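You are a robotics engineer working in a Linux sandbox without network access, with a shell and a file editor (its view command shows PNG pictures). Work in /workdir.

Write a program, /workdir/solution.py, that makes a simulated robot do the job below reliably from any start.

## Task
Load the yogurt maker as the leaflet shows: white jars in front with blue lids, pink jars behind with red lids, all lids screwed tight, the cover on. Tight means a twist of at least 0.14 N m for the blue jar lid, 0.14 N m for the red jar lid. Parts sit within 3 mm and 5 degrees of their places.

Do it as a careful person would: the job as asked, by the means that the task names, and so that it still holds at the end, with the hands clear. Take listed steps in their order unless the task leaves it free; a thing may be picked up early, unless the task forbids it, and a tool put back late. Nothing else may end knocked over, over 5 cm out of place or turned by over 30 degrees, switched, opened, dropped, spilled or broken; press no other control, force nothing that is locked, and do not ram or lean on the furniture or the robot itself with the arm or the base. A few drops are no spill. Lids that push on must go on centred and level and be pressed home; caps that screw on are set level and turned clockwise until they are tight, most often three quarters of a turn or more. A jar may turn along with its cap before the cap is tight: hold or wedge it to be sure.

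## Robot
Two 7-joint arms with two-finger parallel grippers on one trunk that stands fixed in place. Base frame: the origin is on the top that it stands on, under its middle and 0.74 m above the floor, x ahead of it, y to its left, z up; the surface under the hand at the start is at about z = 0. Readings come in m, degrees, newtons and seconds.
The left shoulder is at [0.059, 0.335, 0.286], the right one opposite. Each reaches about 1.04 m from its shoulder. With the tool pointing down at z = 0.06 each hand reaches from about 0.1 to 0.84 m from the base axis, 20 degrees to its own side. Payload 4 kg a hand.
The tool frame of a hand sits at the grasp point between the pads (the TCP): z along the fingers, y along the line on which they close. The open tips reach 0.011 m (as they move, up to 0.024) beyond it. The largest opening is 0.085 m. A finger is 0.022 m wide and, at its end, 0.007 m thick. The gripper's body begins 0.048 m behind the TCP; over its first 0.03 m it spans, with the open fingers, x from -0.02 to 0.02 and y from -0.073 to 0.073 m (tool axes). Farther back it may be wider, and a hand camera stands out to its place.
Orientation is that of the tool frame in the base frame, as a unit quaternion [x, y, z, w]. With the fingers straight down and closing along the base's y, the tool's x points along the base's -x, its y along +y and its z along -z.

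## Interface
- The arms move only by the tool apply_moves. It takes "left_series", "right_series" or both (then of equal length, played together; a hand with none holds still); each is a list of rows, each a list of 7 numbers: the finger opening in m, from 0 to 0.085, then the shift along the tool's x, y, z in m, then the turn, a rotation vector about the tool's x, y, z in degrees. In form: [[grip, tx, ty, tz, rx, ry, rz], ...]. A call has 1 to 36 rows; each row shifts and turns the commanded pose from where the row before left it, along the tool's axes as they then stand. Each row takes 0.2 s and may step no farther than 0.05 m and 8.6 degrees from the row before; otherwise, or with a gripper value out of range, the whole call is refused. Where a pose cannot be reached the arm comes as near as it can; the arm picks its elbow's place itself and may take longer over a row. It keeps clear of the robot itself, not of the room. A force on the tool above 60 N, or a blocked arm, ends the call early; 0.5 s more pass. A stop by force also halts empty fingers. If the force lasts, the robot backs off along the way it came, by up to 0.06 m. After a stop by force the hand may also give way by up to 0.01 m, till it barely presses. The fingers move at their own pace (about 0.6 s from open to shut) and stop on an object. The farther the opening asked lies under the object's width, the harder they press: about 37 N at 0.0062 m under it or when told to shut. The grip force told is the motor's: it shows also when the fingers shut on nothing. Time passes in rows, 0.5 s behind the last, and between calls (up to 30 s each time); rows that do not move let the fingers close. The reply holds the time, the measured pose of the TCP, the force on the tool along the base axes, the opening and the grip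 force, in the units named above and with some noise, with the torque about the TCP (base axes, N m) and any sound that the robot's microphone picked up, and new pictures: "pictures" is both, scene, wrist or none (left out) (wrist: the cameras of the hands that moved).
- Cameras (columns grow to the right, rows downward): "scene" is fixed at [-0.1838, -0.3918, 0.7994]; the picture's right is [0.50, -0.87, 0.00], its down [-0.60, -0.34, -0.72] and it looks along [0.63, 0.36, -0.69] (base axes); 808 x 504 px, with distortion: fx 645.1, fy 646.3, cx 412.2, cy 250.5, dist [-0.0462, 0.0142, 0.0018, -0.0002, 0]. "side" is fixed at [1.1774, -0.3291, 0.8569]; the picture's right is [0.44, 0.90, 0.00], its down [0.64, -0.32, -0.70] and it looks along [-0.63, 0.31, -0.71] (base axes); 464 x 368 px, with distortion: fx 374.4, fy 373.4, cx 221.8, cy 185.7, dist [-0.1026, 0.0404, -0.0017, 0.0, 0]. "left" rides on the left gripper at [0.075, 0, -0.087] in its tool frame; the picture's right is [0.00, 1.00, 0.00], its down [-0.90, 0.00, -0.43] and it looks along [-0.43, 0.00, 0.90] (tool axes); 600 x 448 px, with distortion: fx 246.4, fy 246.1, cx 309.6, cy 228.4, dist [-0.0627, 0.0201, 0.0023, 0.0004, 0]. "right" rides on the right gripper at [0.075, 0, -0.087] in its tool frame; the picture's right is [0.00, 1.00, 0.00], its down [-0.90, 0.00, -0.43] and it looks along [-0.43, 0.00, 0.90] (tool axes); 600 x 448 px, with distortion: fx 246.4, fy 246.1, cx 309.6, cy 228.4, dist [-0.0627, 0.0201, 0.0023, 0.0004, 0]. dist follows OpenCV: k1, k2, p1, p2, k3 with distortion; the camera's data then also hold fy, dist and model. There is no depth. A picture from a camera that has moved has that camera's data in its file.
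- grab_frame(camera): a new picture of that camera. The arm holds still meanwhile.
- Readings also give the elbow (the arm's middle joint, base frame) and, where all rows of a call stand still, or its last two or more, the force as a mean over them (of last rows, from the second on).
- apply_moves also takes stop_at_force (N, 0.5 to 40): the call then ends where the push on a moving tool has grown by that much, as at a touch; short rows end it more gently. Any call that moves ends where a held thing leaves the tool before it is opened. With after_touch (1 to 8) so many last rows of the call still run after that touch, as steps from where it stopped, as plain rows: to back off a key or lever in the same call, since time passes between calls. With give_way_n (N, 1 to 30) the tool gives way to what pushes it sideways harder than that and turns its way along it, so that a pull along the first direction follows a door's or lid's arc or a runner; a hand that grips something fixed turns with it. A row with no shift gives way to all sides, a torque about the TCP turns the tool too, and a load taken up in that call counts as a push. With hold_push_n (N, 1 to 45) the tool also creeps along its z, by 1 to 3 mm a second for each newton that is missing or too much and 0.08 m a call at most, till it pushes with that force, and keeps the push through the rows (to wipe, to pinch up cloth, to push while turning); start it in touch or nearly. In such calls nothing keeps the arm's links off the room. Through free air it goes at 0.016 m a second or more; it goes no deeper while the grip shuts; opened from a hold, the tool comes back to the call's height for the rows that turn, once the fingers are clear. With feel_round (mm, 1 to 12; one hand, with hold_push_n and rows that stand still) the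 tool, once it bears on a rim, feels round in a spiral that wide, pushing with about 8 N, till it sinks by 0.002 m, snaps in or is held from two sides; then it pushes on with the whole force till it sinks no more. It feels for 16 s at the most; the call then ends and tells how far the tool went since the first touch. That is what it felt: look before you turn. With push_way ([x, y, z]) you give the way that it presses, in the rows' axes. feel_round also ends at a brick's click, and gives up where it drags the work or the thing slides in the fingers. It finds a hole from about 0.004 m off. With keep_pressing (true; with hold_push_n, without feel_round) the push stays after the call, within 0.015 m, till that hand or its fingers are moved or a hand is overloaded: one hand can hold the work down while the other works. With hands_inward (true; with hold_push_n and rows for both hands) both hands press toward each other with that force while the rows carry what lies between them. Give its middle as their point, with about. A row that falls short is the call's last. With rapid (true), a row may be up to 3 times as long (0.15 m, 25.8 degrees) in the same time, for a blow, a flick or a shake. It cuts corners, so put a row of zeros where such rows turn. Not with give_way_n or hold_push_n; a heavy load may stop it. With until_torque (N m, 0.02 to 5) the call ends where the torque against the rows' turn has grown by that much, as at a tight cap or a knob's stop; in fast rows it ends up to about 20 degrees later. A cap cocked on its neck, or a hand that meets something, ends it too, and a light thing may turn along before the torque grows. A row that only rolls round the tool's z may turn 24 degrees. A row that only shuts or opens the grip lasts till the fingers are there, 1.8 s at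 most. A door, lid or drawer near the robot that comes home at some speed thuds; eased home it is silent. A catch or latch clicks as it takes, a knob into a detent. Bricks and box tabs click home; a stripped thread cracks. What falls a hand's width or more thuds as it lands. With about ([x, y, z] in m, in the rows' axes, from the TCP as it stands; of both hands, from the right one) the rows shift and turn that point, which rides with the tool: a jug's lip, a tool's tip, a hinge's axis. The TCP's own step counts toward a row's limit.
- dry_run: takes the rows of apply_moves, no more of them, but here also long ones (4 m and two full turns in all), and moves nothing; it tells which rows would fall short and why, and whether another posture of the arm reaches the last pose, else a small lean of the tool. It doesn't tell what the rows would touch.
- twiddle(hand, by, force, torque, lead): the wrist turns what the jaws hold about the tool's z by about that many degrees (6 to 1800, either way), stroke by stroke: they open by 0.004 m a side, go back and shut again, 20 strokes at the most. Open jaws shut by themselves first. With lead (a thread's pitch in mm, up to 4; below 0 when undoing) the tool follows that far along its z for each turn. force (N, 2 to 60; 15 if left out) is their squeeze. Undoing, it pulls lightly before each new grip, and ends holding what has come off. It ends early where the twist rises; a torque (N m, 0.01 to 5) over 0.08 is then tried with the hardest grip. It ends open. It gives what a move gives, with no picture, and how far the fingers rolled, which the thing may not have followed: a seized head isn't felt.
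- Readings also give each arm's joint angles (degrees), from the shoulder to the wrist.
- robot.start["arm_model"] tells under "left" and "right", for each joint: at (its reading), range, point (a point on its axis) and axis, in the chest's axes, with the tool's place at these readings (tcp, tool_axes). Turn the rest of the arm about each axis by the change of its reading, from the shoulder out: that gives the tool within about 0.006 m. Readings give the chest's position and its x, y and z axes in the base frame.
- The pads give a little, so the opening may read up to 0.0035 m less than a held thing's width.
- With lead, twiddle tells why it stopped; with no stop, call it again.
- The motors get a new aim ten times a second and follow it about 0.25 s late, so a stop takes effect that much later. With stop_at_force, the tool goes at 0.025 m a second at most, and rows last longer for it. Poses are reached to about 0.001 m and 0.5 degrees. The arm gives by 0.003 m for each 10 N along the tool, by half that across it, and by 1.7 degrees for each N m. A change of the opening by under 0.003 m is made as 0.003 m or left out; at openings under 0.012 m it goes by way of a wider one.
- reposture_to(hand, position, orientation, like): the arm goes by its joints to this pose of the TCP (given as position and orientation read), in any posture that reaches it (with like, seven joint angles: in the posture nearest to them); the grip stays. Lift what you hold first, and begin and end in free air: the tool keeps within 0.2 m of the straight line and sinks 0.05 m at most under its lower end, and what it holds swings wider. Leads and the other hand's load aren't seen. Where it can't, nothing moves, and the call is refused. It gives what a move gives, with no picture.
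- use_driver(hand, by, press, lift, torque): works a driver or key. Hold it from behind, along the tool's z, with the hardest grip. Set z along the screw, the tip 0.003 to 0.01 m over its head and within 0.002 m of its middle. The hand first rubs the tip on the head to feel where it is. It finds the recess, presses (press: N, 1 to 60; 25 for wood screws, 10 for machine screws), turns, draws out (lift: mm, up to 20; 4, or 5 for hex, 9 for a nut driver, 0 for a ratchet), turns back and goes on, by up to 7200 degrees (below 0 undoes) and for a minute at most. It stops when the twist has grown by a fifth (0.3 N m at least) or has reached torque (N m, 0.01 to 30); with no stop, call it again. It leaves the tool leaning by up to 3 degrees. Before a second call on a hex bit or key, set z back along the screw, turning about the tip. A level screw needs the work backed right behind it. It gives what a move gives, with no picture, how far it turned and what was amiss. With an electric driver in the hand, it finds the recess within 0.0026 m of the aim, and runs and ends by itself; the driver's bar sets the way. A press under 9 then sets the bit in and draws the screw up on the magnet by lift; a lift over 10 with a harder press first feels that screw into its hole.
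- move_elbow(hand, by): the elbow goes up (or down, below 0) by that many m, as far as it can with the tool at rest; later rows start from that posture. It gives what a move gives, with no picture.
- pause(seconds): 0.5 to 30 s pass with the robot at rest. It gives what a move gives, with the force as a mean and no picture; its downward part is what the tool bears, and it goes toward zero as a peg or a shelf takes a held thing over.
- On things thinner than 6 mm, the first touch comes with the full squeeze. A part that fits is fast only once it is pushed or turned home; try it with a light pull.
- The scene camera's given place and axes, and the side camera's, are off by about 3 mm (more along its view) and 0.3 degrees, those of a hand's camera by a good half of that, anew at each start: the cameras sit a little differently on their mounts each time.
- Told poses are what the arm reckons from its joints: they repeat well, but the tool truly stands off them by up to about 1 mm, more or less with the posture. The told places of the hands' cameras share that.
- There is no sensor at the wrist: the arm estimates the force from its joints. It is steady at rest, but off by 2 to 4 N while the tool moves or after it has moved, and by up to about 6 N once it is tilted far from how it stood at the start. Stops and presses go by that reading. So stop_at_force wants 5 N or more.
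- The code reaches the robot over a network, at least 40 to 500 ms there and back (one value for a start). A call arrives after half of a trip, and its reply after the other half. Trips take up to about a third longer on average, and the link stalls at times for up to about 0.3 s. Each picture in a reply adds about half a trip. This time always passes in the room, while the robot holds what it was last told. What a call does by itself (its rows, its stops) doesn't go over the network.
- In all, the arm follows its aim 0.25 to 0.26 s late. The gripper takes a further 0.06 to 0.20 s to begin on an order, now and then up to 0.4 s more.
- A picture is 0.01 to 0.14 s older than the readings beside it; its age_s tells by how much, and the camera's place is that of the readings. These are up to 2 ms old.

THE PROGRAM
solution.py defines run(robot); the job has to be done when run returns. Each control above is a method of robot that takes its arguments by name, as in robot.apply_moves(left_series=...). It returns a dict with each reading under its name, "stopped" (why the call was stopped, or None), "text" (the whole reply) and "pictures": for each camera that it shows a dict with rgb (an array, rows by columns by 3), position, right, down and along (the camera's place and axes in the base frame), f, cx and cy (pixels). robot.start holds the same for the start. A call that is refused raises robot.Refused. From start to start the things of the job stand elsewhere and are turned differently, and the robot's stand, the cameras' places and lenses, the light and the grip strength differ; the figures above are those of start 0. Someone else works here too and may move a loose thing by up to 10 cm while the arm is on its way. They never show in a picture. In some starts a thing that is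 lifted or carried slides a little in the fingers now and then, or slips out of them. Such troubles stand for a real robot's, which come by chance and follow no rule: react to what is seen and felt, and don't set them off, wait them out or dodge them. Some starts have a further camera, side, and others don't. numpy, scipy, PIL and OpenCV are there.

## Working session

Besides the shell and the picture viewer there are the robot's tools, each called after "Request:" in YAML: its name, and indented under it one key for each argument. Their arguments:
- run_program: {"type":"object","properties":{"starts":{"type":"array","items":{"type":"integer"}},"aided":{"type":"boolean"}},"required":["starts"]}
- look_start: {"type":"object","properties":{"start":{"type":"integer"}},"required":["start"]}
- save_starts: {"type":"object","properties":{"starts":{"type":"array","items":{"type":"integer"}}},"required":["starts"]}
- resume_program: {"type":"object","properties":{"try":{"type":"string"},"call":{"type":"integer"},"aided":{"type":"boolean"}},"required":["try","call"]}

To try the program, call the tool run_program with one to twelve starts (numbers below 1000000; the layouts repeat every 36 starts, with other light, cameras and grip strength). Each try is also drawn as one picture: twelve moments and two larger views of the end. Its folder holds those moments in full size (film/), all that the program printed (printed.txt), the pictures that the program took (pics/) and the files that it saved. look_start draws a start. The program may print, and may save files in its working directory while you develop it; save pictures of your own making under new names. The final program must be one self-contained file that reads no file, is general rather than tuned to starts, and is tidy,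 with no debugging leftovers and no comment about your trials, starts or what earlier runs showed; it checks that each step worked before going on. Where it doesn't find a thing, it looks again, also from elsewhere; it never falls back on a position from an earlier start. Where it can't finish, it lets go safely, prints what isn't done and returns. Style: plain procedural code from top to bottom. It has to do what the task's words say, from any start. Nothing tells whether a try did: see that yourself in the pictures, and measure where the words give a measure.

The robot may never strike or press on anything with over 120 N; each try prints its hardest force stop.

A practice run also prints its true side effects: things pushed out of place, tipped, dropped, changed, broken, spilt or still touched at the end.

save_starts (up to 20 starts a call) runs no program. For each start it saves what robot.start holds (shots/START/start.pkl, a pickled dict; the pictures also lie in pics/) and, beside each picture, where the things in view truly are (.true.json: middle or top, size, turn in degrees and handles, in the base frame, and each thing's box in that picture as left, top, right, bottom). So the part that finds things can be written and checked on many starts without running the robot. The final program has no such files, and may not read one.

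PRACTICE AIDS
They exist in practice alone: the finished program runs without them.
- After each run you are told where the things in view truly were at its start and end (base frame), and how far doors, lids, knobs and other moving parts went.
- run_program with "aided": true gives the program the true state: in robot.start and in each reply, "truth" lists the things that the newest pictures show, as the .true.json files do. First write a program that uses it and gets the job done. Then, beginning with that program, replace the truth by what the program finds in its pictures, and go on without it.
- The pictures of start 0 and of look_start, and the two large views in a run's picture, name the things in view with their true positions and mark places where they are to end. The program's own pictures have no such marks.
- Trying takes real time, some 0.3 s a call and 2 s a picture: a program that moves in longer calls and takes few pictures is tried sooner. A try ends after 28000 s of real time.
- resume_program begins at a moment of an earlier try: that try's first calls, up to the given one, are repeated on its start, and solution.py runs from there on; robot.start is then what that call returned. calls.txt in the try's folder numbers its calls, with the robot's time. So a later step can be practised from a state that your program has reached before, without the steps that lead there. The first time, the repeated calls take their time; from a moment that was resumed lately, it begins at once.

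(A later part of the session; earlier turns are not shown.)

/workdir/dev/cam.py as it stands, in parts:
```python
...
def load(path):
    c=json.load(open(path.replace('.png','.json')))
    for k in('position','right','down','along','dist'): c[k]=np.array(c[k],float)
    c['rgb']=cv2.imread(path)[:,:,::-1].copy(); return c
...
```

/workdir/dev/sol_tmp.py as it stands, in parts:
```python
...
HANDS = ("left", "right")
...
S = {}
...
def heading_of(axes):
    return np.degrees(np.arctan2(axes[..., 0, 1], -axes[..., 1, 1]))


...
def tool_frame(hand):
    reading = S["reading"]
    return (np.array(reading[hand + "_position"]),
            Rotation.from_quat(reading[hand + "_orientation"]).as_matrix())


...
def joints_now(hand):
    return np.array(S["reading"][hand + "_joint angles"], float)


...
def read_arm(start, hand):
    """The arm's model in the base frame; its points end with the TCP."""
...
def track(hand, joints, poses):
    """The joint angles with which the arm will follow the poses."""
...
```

```bash
cd /workdir && cat > dev/showlog.py <<'E'
import sys,pickle,numpy as np
from scipy.spatial.transform import Rotation as Rot
L=pickle.load(open(sys.argv[1]+'/log.pkl','rb'))['log']
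a,b=int(sys.argv[2]),int(sys.argv[3]); watch=sys.argv[4] if len(sys.argv)>4 else None
for i in range(a,min(b+1,len(L))):
    e=L[i]; r=e['reply']; k=e['args']
    h='left' if 'left_series' in k else 'right' if 'right_series' in k else k.get('hand') or k.get('camera')
    s=f"{i} {e['name'][:6]} {h}"
    if h and h+'_position' in r:
        R=Rot.from_quat(r[h+'_orientation']).as_matrix()
        rows=k.get(h+'_series',[[0]])
        s+=f" n{len(rows)} g{rows[0][0]} t{r['time']:.1f} p{np.round(r[h+'_position'],4).tolist()} h{np.degrees(np.arctan2(R[0,1],-R[1,1])):.1f} pi{np.degrees(np.arctan2(R[2,0],-R[2,2])):.1f} ro{np.degrees(np.arcsin(R[2,1])):.1f} F{r[h+'_wrist_force']} T{r[h+'_torque']} w{r[h+'_grip_width']} {({a:b for a,b in k.items() if 'series' not in a and a not in('position','orientation','like','hand')}) or ''} {(r['stopped'] or '')[:70]}"
    if watch and r.get('truth') and r['cams']:
        s+=' '+str([(t['centre'],t['yaw'],t['tilt']) for t in r['truth'] if watch in t['name']])
    print(s)
E
python3 dev/showlog.py runs/015_start2 276 290 base; python3 dev/showlog.py runs/015_start29 135 165 base;  python3 dev/showlog.py runs/015_start29 339 360 base
```

```text
276 apply_ right n16 g0.036 t545.7 p[0.5304, -0.2467, 0.1107] h160.1 pi-0.3 ro0.1 F[-0.1, -2.5, 1.9] T[0.33, -0.04, 0.05] w0.0364  
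277 apply_ right n1 g0.036 t546.7 p[0.5294, -0.2438, 0.1225] h160.2 pi-0.2 ro-0.2 F[-0.1, -1.1, 0.9] T[0.14, -0.08, -0.27] w0.0364  
278 apply_ right n1 g0.036 t547.6 p[0.5306, -0.2453, 0.1222] h160.2 pi-0.1 ro-0.3 F[-0.1, -0.6, 0.3] T[0.03, -0.07, -0.16] w0.0364  
279 apply_ right n1 g0.036 t548.6 p[0.5294, -0.2455, 0.1223] h160.2 pi0.2 ro0.2 F[-0.2, -0.2, 1.1] T[-0.11, -0.12, -0.1] w0.0364  
280 apply_ right n5 g0.036 t550.4 p[0.5295, -0.2444, 0.1105] h160.0 pi0.0 ro0.1 F[-0.1, -1.1, 1.9] T[0.2, -0.03, -0.02] w0.0364 {'stop_at_force': 6} stopped in row 5 (right hand): the force on the tool changed by as muc
281 apply_ right n22 g0.036 t558.5 p[0.5331, -0.2468, 0.1071] h-49.7 pi0.6 ro-0.1 F[-3.5, -7.2, 30.7] T[0.02, 0.23, 0.35] w0.0389 {'hold_push_n': 30, 'until_torque': 0.6} 
282 apply_ right n2 g0.036 t559.5 p[0.5296, -0.2444, 0.115] h-49.8 pi0.2 ro0.1 F[0.6, 0.2, 0.9] T[0.09, 0.1, -0.05] w0.0364  stopped in row 2 (right hand): the held thing left the tool; the comma
283 grab_f right [([0.496, -0.166, 0.027], -40.0, 0)]
284 apply_ right n3 g0.036 t561.3 p[0.5297, -0.2449, 0.1151] h10.3 pi0.3 ro0.0 F[-0.9, -1.0, 0.3] T[0.11, -0.15, 0.05] w0.0364  
285 repost right n1 g0 t564.0 p[0.4999, -0.2357, 0.1075] h18.0 pi-6.9 ro5.6 F[0.0, -2.5, 3.5] T[0.11, 0.05, -0.03] w0.0367  stopped (right hand): the force on the tool passed its limit at 64 N (
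286 apply_ right n3 g0.074 t566.1 p[0.4174, -0.3114, 0.1264] h29.5 pi-0.4 ro-0.4 F[-0.2, -0.3, 0.7] T[-0.01, -0.14, -0.07] w0.0749  
287 grab_f right [([0.496, -0.166, 0.027], -40.0, 0)]
288 apply_ right n2 g0.074 t568.4 p[0.4175, -0.3128, 0.0714] h29.5 pi0.1 ro-0.2 F[0.1, -1.5, 0.1] T[0.17, -0.03, -0.01] w0.0749  
289 apply_ right n2 g0.074 t570.3 p[0.4166, -0.3117, 0.0406] h29.5 pi-0.1 ro0.1 F[-1.0, -1.2, 0.4] T[0.25, -0.13, -0.05] w0.0749 {'stop_at_force': 9} 
290 apply_ right n4 g0.074 t571.9 p[0.4171, -0.3127, 0.0235] h29.5 pi-0.1 ro0.1 F[0.8, -0.9, 0.0] T[0.13, 0.03, 0.08] w0.0749 {'stop_at_force': 9} 
135 apply_ right n1 g0.064 t264.6 p[0.3842, -0.2185, 0.1291] h59.3 pi-15.0 ro0.1 F[-1.3, 0.9, -0.7] T[-0.17, -0.24, -0.07] w0.0643  
136 grab_f right [([0.345, -0.221, 0.027], -91.0, 0)]
137 apply_ right n6 g0.036 t267.5 p[0.3828, -0.2209, 0.1231] h19.2 pi0.2 ro0.0 F[-1.5, 0.1, -0.9] T[0.1, -0.29, 0.0] w0.0365  
138 apply_ right n8 g0.036 t270.1 p[0.3823, -0.2209, 0.1224] h169.3 pi-0.4 ro0.2 F[-0.6, 1.2, -0.1] T[-0.16, -0.19, -0.1] w0.0365  
139 apply_ right n1 g0.036 t270.9 p[0.3832, -0.2218, 0.1221] h169.4 pi0.3 ro-0.1 F[-0.1, 0.8, -2.0] T[-0.07, -0.09, -0.04] w0.0365  
140 apply_ right n5 g0.036 t272.4 p[0.3825, -0.2215, 0.114] h169.6 pi0.4 ro-0.2 F[-1.8, 1.1, 0.8] T[-0.12, -0.34, 0.01] w0.0365 {'stop_at_force': 6} stopped in row 4 (right hand): the force on the tool changed by as muc
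141 apply_ right n29 g0.036 t282.1 p[0.3842, -0.221, 0.1094] h-130.7 pi0.1 ro0.2 F[-5.2, -0.7, 29.0] T[-0.08, 0.3, -0.05] w0.0384 {'hold_push_n': 30, 'until_torque': 0.6} 
142 apply_ right n2 g0.036 t283.2 p[0.383, -0.2219, 0.1221] h-130.7 pi0.1 ro0.0 F[-0.5, 1.1, 0.1] T[-0.11, -0.12, -0.05] w0.036  stopped in row 2 (right hand): the held thing left the tool; the comma
143 grab_f right [([0.345, -0.221, 0.027], -91.0, 0)]
144 apply_ right n16 g0.036 t288.3 p[0.3836, -0.222, 0.1222] h169.6 pi0.0 ro0.2 F[-1.2, 0.9, -0.2] T[-0.09, -0.08, -0.04] w0.036  
145 apply_ right n1 g0.036 t289.1 p[0.3824, -0.2212, 0.1218] h169.4 pi0.1 ro-0.1 F[-0.5, 1.1, 0.4] T[-0.06, -0.17, -0.09] w0.036  
146 apply_ right n1 g0.036 t290.0 p[0.3832, -0.2221, 0.1234] h169.4 pi0.1 ro-0.1 F[-1.3, 0.0, -0.6] T[0.12, -0.22, -0.12] w0.036  
147 apply_ right n6 g0.036 t291.8 p[0.3834, -0.2216, 0.1107] h169.4 pi0.1 ro-0.1 F[0.2, 1.3, 2.8] T[-0.06, -0.15, 0.03] w0.036 {'stop_at_force': 6} stopped in row 6 (right hand): the force on the tool changed by as muc
148 apply_ right n22 g0.036 t299.8 p[0.3838, -0.2214, 0.1065] h-40.5 pi0.5 ro-0.2 F[-4.8, 0.4, 29.5] T[-0.2, 0.05, 0.16] w0.0429 {'hold_push_n': 30, 'until_torque': 0.6} 
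149 apply_ right n2 g0.036 t300.8 p[0.3825, -0.2218, 0.117] h-40.5 pi0.3 ro0.0 F[-2.1, -0.1, -1.4] T[0.11, -0.42, -0.11] w0.0355  stopped in row 2 (right hand): the held thing left the tool; the comma
150 grab_f right [([0.345, -0.221, 0.027], -91.0, 0)]
151 apply_ right n3 g0.036 t302.3 p[0.3828, -0.2221, 0.1171] h19.3 pi0.2 ro0.0 F[-0.6, 1.2, -1.2] T[-0.06, -0.13, 0.03] w0.0355  
152 repost right n1 g0 t306.8 p[0.383, -0.2218, 0.1174] h19.2 pi0.3 ro0.1 F[-0.8, -0.1, -1.1] T[0.08, -0.17, -0.05] w0.0355  
153 apply_ right n12 g0.036 t310.0 p[0.371, -0.4803, 0.4995] h-24.8 pi24.9 ro-0.2 F[-1.2, -1.5, 1.0] T[0.28, -0.36, 0.18] w0.0355  
154 apply_ left n21 g0.074 t315.7 p[0.202, -0.3473, 0.1295] h28.2 pi-14.8 ro-0.0 F[-0.1, -0.1, -0.9] T[0.05, 0.1, 0.1] w0.0749  
155 grab_f left [([0.362, -0.216, 0.027], -89.0, 0)]
156 apply_ left n2 g0.074 t317.7 p[0.1991, -0.3481, 0.073] h28.6 pi-15.2 ro0.0 F[1.4, 0.5, 0.7] T[-0.1, 0.12, 0.09] w0.0749  
157 apply_ left n2 g0.074 t319.6 p[0.2004, -0.3477, 0.0421] h28.7 pi-15.2 ro0.0 F[-0.2, -0.6, 1.6] T[0.12, -0.01, 0.1] w0.0749 {'stop_at_force': 9} 
158 apply_ left n4 g0.074 t321.0 p[0.1997, -0.3479, 0.0257] h28.7 pi-14.7 ro-0.1 F[0.7, -0.8, 1.1] T[0.11, -0.02, 0.11] w0.0749 {'stop_at_force': 9} 
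159 apply_ left n2 g0.046 t322.5 p[0.1997, -0.3478, 0.0261] h28.7 pi-14.7 ro-0.1 F[1.2, -0.8, 1.3] T[0.05, 0.07, 0.11] w0.0547  
160 apply_ left n7 g0.046 t324.7 p[0.2004, -0.3473, 0.1294] h28.3 pi-15.1 ro0.0 F[-0.6, -0.4, -0.1] T[0.01, -0.16, -0.03] w0.0547  
161 apply_ left n13 g0.046 t328.1 p[0.3998, -0.1417, 0.1298] h-66.3 pi-15.1 ro0.1 F[-0.6, 0.3, -0.1] T[-0.3, -0.16, 0.07] w0.0547  
162 grab_f left [([0.362, -0.216, 0.027], -89.0, 0)]
163 apply_ left n1 g0.046 t329.2 p[0.3993, -0.1413, 0.115] h-66.7 pi-14.7 ro-0.1 F[0.0, 0.6, 1.1] T[-0.19, -0.16, 0.23] w0.0547  
164 apply_ left n5 g0.046 t331.1 p[0.3993, -0.1412, 0.1033] h-66.7 pi-15.1 ro0.0 F[-1.1, 0.2, 1.3] T[-0.06, -0.32, 0.06] w0.0547 {'stop_at_force': 6} stopped in row 5 (left hand): the force on the tool changed by as much
165 apply_ left n2 g0.064 t332.4 p[0.3993, -0.1411, 0.1032] h-66.7 pi-15.1 ro0.0 F[-0.9, 0.0, 0.8] T[-0.03, -0.27, 0.05] w0.064  
339 apply_ right n6 g0.036 t659.7 p[0.3227, -0.1413, 0.1107] h-173.3 pi0.3 ro0.2 F[-1.2, 0.9, 1.8] T[-0.09, -0.31, -0.05] w0.0368 {'stop_at_force': 6} stopped in row 5 (right hand): the force on the tool changed by as muc
340 apply_ right n22 g0.036 t668.3 p[0.3249, -0.1401, 0.1061] h-23.1 pi0.2 ro0.2 F[-2.2, -4.0, 30.9] T[-0.21, -0.21, 0.26] w0.044 {'hold_push_n': 30, 'until_torque': 0.6} 
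341 apply_ right n2 g0.036 t669.3 p[0.3224, -0.141, 0.12] h-23.5 pi-0.2 ro0.0 F[-1.9, 0.8, 0.7] T[-0.07, -0.43, -0.1] w0.0352  stopped in row 2 (right hand): the held thing left the tool; the comma
342 grab_f right [([0.362, -0.216, 0.027], -89.0, 0)]
343 apply_ right n3 g0.036 t671.0 p[0.3227, -0.1412, 0.1198] h36.3 pi0.1 ro-0.2 F[-0.6, 0.5, -0.8] T[0.01, -0.17, -0.07] w0.036  
344 repost right n1 g0 t675.2 p[0.3227, -0.1409, 0.1205] h36.5 pi-0.0 ro-0.3 F[-1.5, 0.2, 0.1] T[-0.07, -0.32, -0.04] w0.0365  
345 apply_ right n19 g0.044 t679.7 p[0.3801, -0.5228, 0.1877] h-99.2 pi-0.2 ro0.0 F[-0.8, 1.4, -0.6] T[-0.15, 0.01, 0.01] w0.0445  
346 grab_f right [([0.369, -0.211, 0.027], -92.0, 0)]
347 apply_ right n2 g0.044 t681.0 p[0.3825, -0.522, 0.1394] h-99.0 pi-0.1 ro0.1 F[-0.7, 1.8, -0.8] T[-0.18, -0.23, 0.03] w0.0445  
348 apply_ right n2 g0.044 t682.8 p[0.3821, -0.5219, 0.108] h-99.0 pi0.2 ro-0.3 F[-0.1, 0.8, 0.0] T[-0.02, -0.24, 0.0] w0.0445 {'stop_at_force': 9} 
349 apply_ right n5 g0.044 t684.5 p[0.3819, -0.5217, 0.0859] h-99.0 pi-0.1 ro0.1 F[0.6, -0.4, 0.2] T[0.14, 0.04, -0.07] w0.0445 {'stop_at_force': 9} 
350 apply_ right n2 g0.0 t685.9 p[0.3818, -0.5217, 0.0859] h-99.0 pi-0.1 ro0.1 F[0.7, -0.4, 0.0] T[0.13, 0.05, -0.03] w0.0141  
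351 apply_ right n7 g0.0 t688.0 p[0.382, -0.5222, 0.1893] h-99.0 pi-0.1 ro0.1 F[-2.1, -0.4, -3.9] T[0.08, -0.44, -0.09] w0.0141  
352 apply_ right n25 g0.0 t693.7 p[0.3683, -0.2103, 0.188] h87.6 pi-0.3 ro-0.2 F[0.1, 0.4, -3.4] T[-0.01, -0.19, 0.05] w0.0141  
353 grab_f right [([0.369, -0.211, 0.027], -92.0, 0)]
354 apply_ right n3 g0.0 t695.2 p[0.3679, -0.2113, 0.1442] h88.2 pi0.0 ro0.2 F[-0.2, 0.7, -3.2] T[-0.01, -0.05, -0.06] w0.0141  
355 apply_ right n1 g0.0 t696.0 p[0.369, -0.2105, 0.1456] h87.2 pi-0.1 ro0.1 F[-1.2, -0.6, -3.3] T[0.14, -0.25, -0.16] w0.0141  
356 apply_ right n1 g0.0 t696.9 p[0.3677, -0.2107, 0.1458] h87.7 pi0.3 ro-0.2 F[-1.9, -0.4, -2.5] T[0.18, -0.44, -0.06] w0.0141  
357 apply_ right n5 g0.0 t698.8 p[0.3678, -0.2107, 0.1318] h87.8 pi0.0 ro0.2 F[-1.2, 1.4, -2.9] T[-0.04, -0.27, 0.07] w0.0141 {'stop_at_force': 6} stopped in row 5 (right hand): the force on the tool changed by as muc
358 apply_ right n2 g0.03 t700.2 p[0.3679, -0.2107, 0.1317] h87.8 pi0.0 ro0.2 F[-1.3, 1.4, -0.3] T[-0.04, -0.29, 0.05] w0.0296  
359 apply_ right n2 g0.03 t701.4 p[0.3685, -0.2119, 0.1901] h87.8 pi0.1 ro0.2 F[-1.7, 0.2, -1.4] T[0.15, -0.43, -0.07] w0.0296  
360 grab_f right [([0.369, -0.211, 0.027], -92.0, 0)]
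```

```bash
cd /workdir && cat > dev/threads.py <<'E'
import sys,pickle,numpy as np
for run in sys.argv[1:]:
    L=pickle.load(open(run+'/log.pkl','rb'))['log']
    hist={}
    for i,e in enumerate(L):
        r=e['reply']
        if not r['cams'] or not r.get('truth'): continue
        T=r['truth']; base=[t for t in T if 'base' in t['name']]
        for l in T:
            if 'lid' in l['name'] and 0.07<l['foot_top_z'][0]<0.08:
                j=[t for t in T if t['name'].endswith('jar') and np.hypot(*(np.array(t['centre'])-l['centre'])[:2])<.006]
                if not j or not base: continue
                a=np.radians(base[0]['yaw']); d=np.array(l['centre'][:2])-base[0]['centre'][:2]
                key=(round((d[0]*np.cos(a)+d[1]*np.sin(a))/.076),int(np.sign(-d[0]*np.sin(a)+d[1]*np.cos(a))))
                hist.setdefault(key,[]).append((i,(j[0]['yaw']-l['yaw'])%360,l['foot_top_z'][0]))
    for k,h in hist.items():
        out=[]
        for i,a,z in h:
            d=(a-h[0][1]+20)%360-20
            if z<.0732 and d<200: d+=360
            if not out or out[-1]!=(d,z): out.append((d,z))
        print(run[5:],k,out)
E
python3 dev/threads.py runs/015_start2 runs/015_start29 runs/015_start35
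cat > dev/drift.py <<'E'
import sys,pickle; sys.path.insert(0,'dev')
from sol_tmp import *
from scipy.spatial.transform import Rotation as Rot
D=pickle.load(open(sys.argv[1]+'/log.pkl','rb')); L=D['log']; st=dict(L[0]['reply'],arm_model=D['arm_model'])
S['arms']={h:read_arm(st,h) for h in HANDS}
last=st
for i,e in enumerate(L):
    r=e['reply']; k=e['args']
    if 'left_position' not in r: continue
    h='left' if 'left_series' in k else 'right' if 'right_series' in k else None
    if h and int(sys.argv[2])<=i<=int(sys.argv[3]):
        S['reading']=last; p,R=tool_frame(h); q=joints_now(h); P=[]
        for row in np.array(k[h+'_series']):
            for _ in range(3):
                p=p+R@row[1:4]/3; R=R@Rot.from_rotvec(row[4:]/3,degrees=True).as_matrix(); P.append(np.r_[p,heading_of(R),np.degrees(np.arctan2(R[2,0],-R[2,2]))])
        qp=track(h,q,np.array(P))[-1]; qm=np.array(r[h+'_joint angles'])
        if np.abs(qm-q).max()>15: print(i,h,len(P)//3,'rows; roll/row %.0f'%row[6],'push' if 'hold_push_n' in k else '','dt %.1f'%(r['time']-last['time']),'dq',np.round(qm-q).astype(int),'pred',np.round(qp-q).astype(int),'q7',q[6],qm[6])
    last=r
E
python3 dev/drift.py runs/015_start29 0 215
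```

```text
015_start2 (1, 1) [(0.0, 0.077), (300.0, 0.074), (451.0, 0.072), (450.0, 0.072)]
015_start2 (0, 1) [(0.0, 0.077), (299.0, 0.074), (450.0, 0.072)]
015_start2 (-1, 1) [(0.0, 0.077), (299.0, 0.074), (451.0, 0.072)]
015_start2 (1, -1) [(0.0, 0.077), (300.0, 0.074), (451.0, 0.072)]
015_start2 (0, -1) [(0.0, 0.077), (299.0, 0.074), (449.0, 0.072), (450.0, 0.072)]
015_start2 (-1, -1) [(0.0, 0.077), (298.0, 0.074), (450.0, 0.072)]
015_start29 (1, 1) [(0.0, 0.077), (298.0, 0.074), (449.0, 0.072), (450.0, 0.072)]
015_start29 (0, 1) [(0.0, 0.077), (299.0, 0.074), (449.0, 0.072)]
015_start29 (-1, 1) [(0.0, 0.077), (299.0, 0.074), (449.0, 0.072), (450.0, 0.072)]
015_start29 (1, -1) [(0.0, 0.077), (297.0, 0.074), (450.0, 0.072), (451.0, 0.072)]
015_start29 (0, -1) [(0.0, 0.077), (299.0, 0.074), (450.0, 0.072)]
015_start29 (-1, -1) [(0.0, 0.077), (298.0, 0.074), (449.0, 0.072), (450.0, 0.072)]
015_start35 (-1, 1) [(0.0, 0.077), (299.0, 0.074), (449.0, 0.072), (450.0, 0.072)]
015_start35 (0, 1) [(0.0, 0.077), (300.0, 0.074), (450.0, 0.072), (449.0, 0.072)]
015_start35 (1, 1) [(0.0, 0.077), (299.0, 0.074), (449.0, 0.072), (450.0, 0.072)]
015_start35 (-1, -1) [(0.0, 0.077), (298.0, 0.074), (449.0, 0.072), (450.0, 0.072)]
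015_start35 (0, -1) [(0.0, 0.077), (299.0, 0.074), (450.0, 0.072)]
015_start35 (1, -1) [(0.0, 0.077), (299.0, 0.074), (450.0, 0.072)]
3 right 26 rows; roll/row -7  dt 5.9 dq [ 14 -22 -21  12  -2  10 155] pred [ 12 -24 -22  13  -2  10 156] q7 -158.1 -3.4
5 right 6 rows; roll/row 4  dt 2.3 dq [-13  -7   1  15   9 -42 -15] pred [-10  -7   4  15   9 -41 -15] q7 -3.4 -18.8
7 right 5 rows; roll/row 2  dt 1.9 dq [ -4   0  21 -22  -6  31  19] pred [ -5   0  21 -23  -7  32  19] q7 -18.8 0.3
9 left 19 rows; roll/row -7  dt 4.7 dq [  11  -29   15   34   -8   -6 -134] pred [  15  -29   18   34   -8   -6 -135] q7 133.0 -1.1
11 left 6 rows; roll/row -3  dt 2.1 dq [ -8  -4   5  14   7 -45 -10] pred [ -6  -5   6  14   7 -44 -10] q7 -1.1 -11.6
13 left 7 rows; roll/row -3  dt 2.5 dq [ -7 -15  13 -11   2  35   3] pred [-10 -15  11 -12   1  36   4] q7 -11.6 -9.0
15 left 22 rows; roll/row 7  dt 5.3 dq [ 31  61 -16 -41 -11   6 111] pred [ 32  59 -17 -36 -11   3 109] q7 -9.0 101.7
17 left 14 rows; roll/row -7  dt 3.7 dq [  8   2  20   9 -15  -8 -91] pred [  9   2  21   9 -16  -8 -91] q7 101.7 10.5
20 left 14 rows; roll/row -7  dt 3.5 dq [  8  -2  20  -6 -14   9 -93] pred [  8  -1  21  -7 -15  10 -93] q7 0.6 -92.0
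22 left 16 rows; roll/row 5  dt 4.8 dq [-18 -63  11  39  30  -4  77] pred [-19 -62  11  39  29  -4  77] q7 -92.0 -15.2
23 right 10 rows; roll/row 4  dt 2.8 dq [  14   18  -35   26    2  -17 -102] pred [  13   19  -36   24    3  -17 -104] q7 0.2 -102.0
25 right 14 rows; roll/row -7  dt 3.8 dq [ -9   9 -14   7  10 -11  88] pred [ -9   8 -13   7   9 -12  89] q7 -102.0 -13.5
27 right 14 rows; roll/row -7  dt 3.7 dq [-26   3 -32  -7   6  13  94] pred [-25   3 -31  -7   5  14  94] q7 -13.5 80.0
30 right 20 rows; roll/row 7  dt 4.6 dq [ -25  -16   18  -27    3   19 -103] pred [ -32  -18   14  -26    1   19 -100] q7 100.6 -2.8
32 left 20 rows; roll/row 7  dt 5.4 dq [ 56  53 -30  -4  21 -19  56] pred [ 58  51 -30   0  20 -21  54] q7 0.8 57.3
35 left 20 rows; roll/row -7  dt 5.4 dq [-40 -52  21   5  11  21 -84] pred [-41 -55  20   7  13  22 -85] q7 74.4 -9.8
36 right 18 rows; roll/row -4  dt 4.3 dq [ 57  45 -35   7  11 -23 -10] pred [ 57  44 -36   9  12 -24 -12] q7 -2.8 -12.4
42 right 7 rows; roll/row -0  dt 2.1 dq [-2 -9 -4 -7 -5 16  4] pred [-3 -9 -4 -6 -5 16  4] q7 -16.3 -12.5
43 right 14 rows; roll/row 5  dt 3.8 dq [-45 -18  18  27 -12 -12  11] pred [-46 -19  18  28 -13 -12  12] q7 -12.5 -1.3
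48 right 3 rows; roll/row -0  dt 1.2 dq [ -1 -11  -1  -6  -1  18   2] pred [ -1 -11  -1  -7  -2  18   2] q7 -2.5 -1.0
50 right 8 rows; roll/row -7  dt 3.5 dq [ 29  13 -17 -17  10   7   4] pred [ 29  11 -18 -15  10   6   3] q7 -1.0 3.3
56 right 7 rows; roll/row -0  dt 2.1 dq [ -5 -10  -5  -7  -6  18   6] pred [ -4 -10  -5  -7  -6  17   6] q7 -2.1 4.1
57 right 7 rows; roll/row 2  dt 2.1 dq [-26 -10   4  14  -5  -7  22] pred [-26 -10   4  14  -5  -6  21] q7 4.1 25.8
63 right 3 rows; roll/row 0  dt 1.4 dq [ -4 -11  -4  -6  -6  17   5] pred [ -4 -11  -4  -6  -6  17   5] q7 20.5 25.7
65 right 11 rows; roll/row 6  dt 4.0 dq [-27 -29  20 -31  -6  34 -26] pred [-29 -31  20 -29  -8  34 -23] q7 25.7 -0.3
66 left 9 rows; roll/row 2  dt 2.4 dq [ -2  40   2  17 -23 -28  27] pred [ -1  40   2  18 -23 -29  27] q7 -9.8 16.9
72 left 7 rows; roll/row -0  dt 2.2 dq [  5 -11   6  -6   6  17  -6] pred [  4 -11   5  -6   7  17  -6] q7 22.1 16.3
73 left 12 rows; roll/row 3  dt 3.1 dq [ 25  18 -14 -35   4  16   2] pred [ 25  17 -15 -34   5  15   1] q7 16.3 18.3
81 left 7 rows; roll/row -6  dt 2.9 dq [ 40  -5  20  25  -2 -25 -66] pred [ 40  -4  20  23  -1 -24 -66] q7 17.3 -48.9
88 left 8 rows; roll/row 5  dt 3.1 dq [-36  15 -23 -35  -1  11  60] pred [-35  15 -24 -36   0  11  59] q7 -49.4 10.7
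97 left 19 rows; roll/row -4  dt 4.7 dq [-29 -67  16  28  17  27 -20] pred [-28 -69  15  30  18  28 -21] q7 10.4 -9.5
98 right 11 rows; roll/row -3  dt 3.0 dq [ 20  32 -13  37   6 -44  -5] pred [ 19  31 -14  38   6 -44  -6] q7 -0.3 -5.6
99 right 8 rows; roll/row -19  dt 2.5 dq [-42  34 -75  -1  53  31  92] pred [-30   9 -41  -1  27   7 122] q7 -5.6 86.6
104 right 29 rows; roll/row 12 push dt 9.9 dq [  52  -33   87    2  -62  -33 -233] pred [  44  -33   77    1  -55  -32 -240] q7 86.0 -146.7
107 right 15 rows; roll/row -20  dt 5.3 dq [-53  44 -98  -2  66  43 227] pred [-52  25 -79  -2  54  21 242] q7 -147.2 79.9
110 right 22 rows; roll/row 12 push dt 9.4 dq [  18  -37   52    1  -36  -40 -170] pred [  14  -34   45    0  -32  -37 -174] q7 78.9 -90.8
113 right 11 rows; roll/row -19  dt 3.8 dq [-15  46 -59  -1  40  50 162] pred [-17  34 -49   0  36  35 169] q7 -88.2 74.3
118 right 12 rows; roll/row 11 push dt 5.6 dq [ -2 -16  15   0  -6 -20 -81] pred [ -2 -13  12   0  -6 -17 -82] q7 73.5 -7.2
121 right 4 rows; roll/row 15  dt 1.9 dq [ 12 -26  35   0 -26 -28 -32] pred [  2 -11  11   0  -7 -12 -52] q7 -6.5 -38.4
123 right 11 rows; roll/row 7  dt 2.9 dq [-53  -3  29   5 -11  16  13] pred [-52  -5  30   7 -10  15  12] q7 -0.5 12.2
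129 right 7 rows; roll/row -0  dt 2.0 dq [  9 -18  10  -5  13  22 -12] pred [ 10 -18  10  -5  13  22 -12] q7 23.8 12.0
130 right 18 rows; roll/row -6  dt 5.1 dq [ 63  11 -41 -21  26   7   8] pred [ 65  10 -42 -20  25   7   6] q7 12.0 19.7
137 right 6 rows; roll/row 7  dt 2.9 dq [ -4  -8   6  12 -13 -19 -23] pred [ -4  -8   6  12 -13 -19 -22] q7 19.8 -2.9
138 right 8 rows; roll/row -19  dt 2.6 dq [-45  32 -78  -1  56  30  91] pred [-30   8 -40  -1  27   5 122] q7 -2.9 88.3
141 right 29 rows; roll/row 12 push dt 9.7 dq [  52  -31   87    2  -63  -32 -234] pred [  45  -32   77    1  -56  -31 -242] q7 88.6 -145.9
144 right 16 rows; roll/row -19  dt 5.1 dq [-53  42 -98  -2  67  41 229] pred [-52  24 -79  -2  55  21 243] q7 -146.4 82.4
148 right 22 rows; roll/row 12 push dt 8.0 dq [  19  -35   52    1  -36  -39 -171] pred [  14  -33   45    1  -33  -36 -175] q7 81.5 -89.4
151 right 3 rows; roll/row -20  dt 1.5 dq [-18  23 -39   0  30  23  28] pred [-10   7 -17   0  13   6  47] q7 -87.5 -59.2
153 right 12 rows; roll/row 3  dt 3.2 dq [-22 -34  16 -35   6  44  -6] pred [-21 -36  16 -34   6  45  -6] q7 0.6 -4.9
154 left 21 rows; roll/row -1  dt 5.7 dq [ 36  76 -20 -47 -26  -5 -87] pred [ 36  76 -20 -48 -26  -5 -87] q7 -9.5 -96.2
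161 left 13 rows; roll/row 7  dt 3.4 dq [-20  -2 -11   5  27  15 102] pred [-19   0 -11   0  27  17 103] q7 -96.0 6.4
168 left 3 rows; roll/row -4  dt 2.4 dq [ -3 -12   1  25  -3 -28 -12] pred [ -3 -12   1  25  -3 -28 -12] q7 6.7 -5.5
169 left 8 rows; roll/row -19  dt 3.8 dq [  32    9   68    2  -55   12 -113] pred [  19    1   37    1  -30    3 -129] q7 -5.5 -118.9
174 left 29 rows; roll/row 12 push dt 9.9 dq [-38  -7 -80  -2  66 -12 256] pred [-34  -9 -71  -2  58 -12 261] q7 -118.3 137.5
177 left 16 rows; roll/row -19  dt 5.7 dq [  40   10   85    2  -71   14 -253] pred [  36    5   73    2  -60    8 -259] q7 137.5 -115.9
182 left 22 rows; roll/row 12 push dt 7.6 dq [-24 -12 -55  -1  44 -17 181] pred [-20 -12 -47  -1  38 -15 186] q7 -116.5 64.4
185 left 3 rows; roll/row -20  dt 1.6 dq [ 20   7  42   1 -35   9 -37] pred [  8   1  15   0 -12   2 -51] q7 64.5 27.7
187 left 6 rows; roll/row -4  dt 2.6 dq [-18 -24   5  37  -3 -28   2] pred [-17 -25   6  38  -4 -29   2] q7 0.8 2.6
193 left 7 rows; roll/row -0  dt 2.2 dq [  3 -12   3  -6   2  18  -3] pred [  2 -12   3  -6   2  18  -2] q7 4.6 1.8
194 left 14 rows; roll/row 0  dt 3.5 dq [ 39  25   4 -47   4  25 -35] pred [ 39  25   4 -47   4  24 -36] q7 1.8 -33.4
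201 left 8 rows; roll/row 4  dt 3.1 dq [-11 -28 -14  50   0  -9  30] pred [-11 -29 -13  50   0  -9  32] q7 -33.6 -3.4
```

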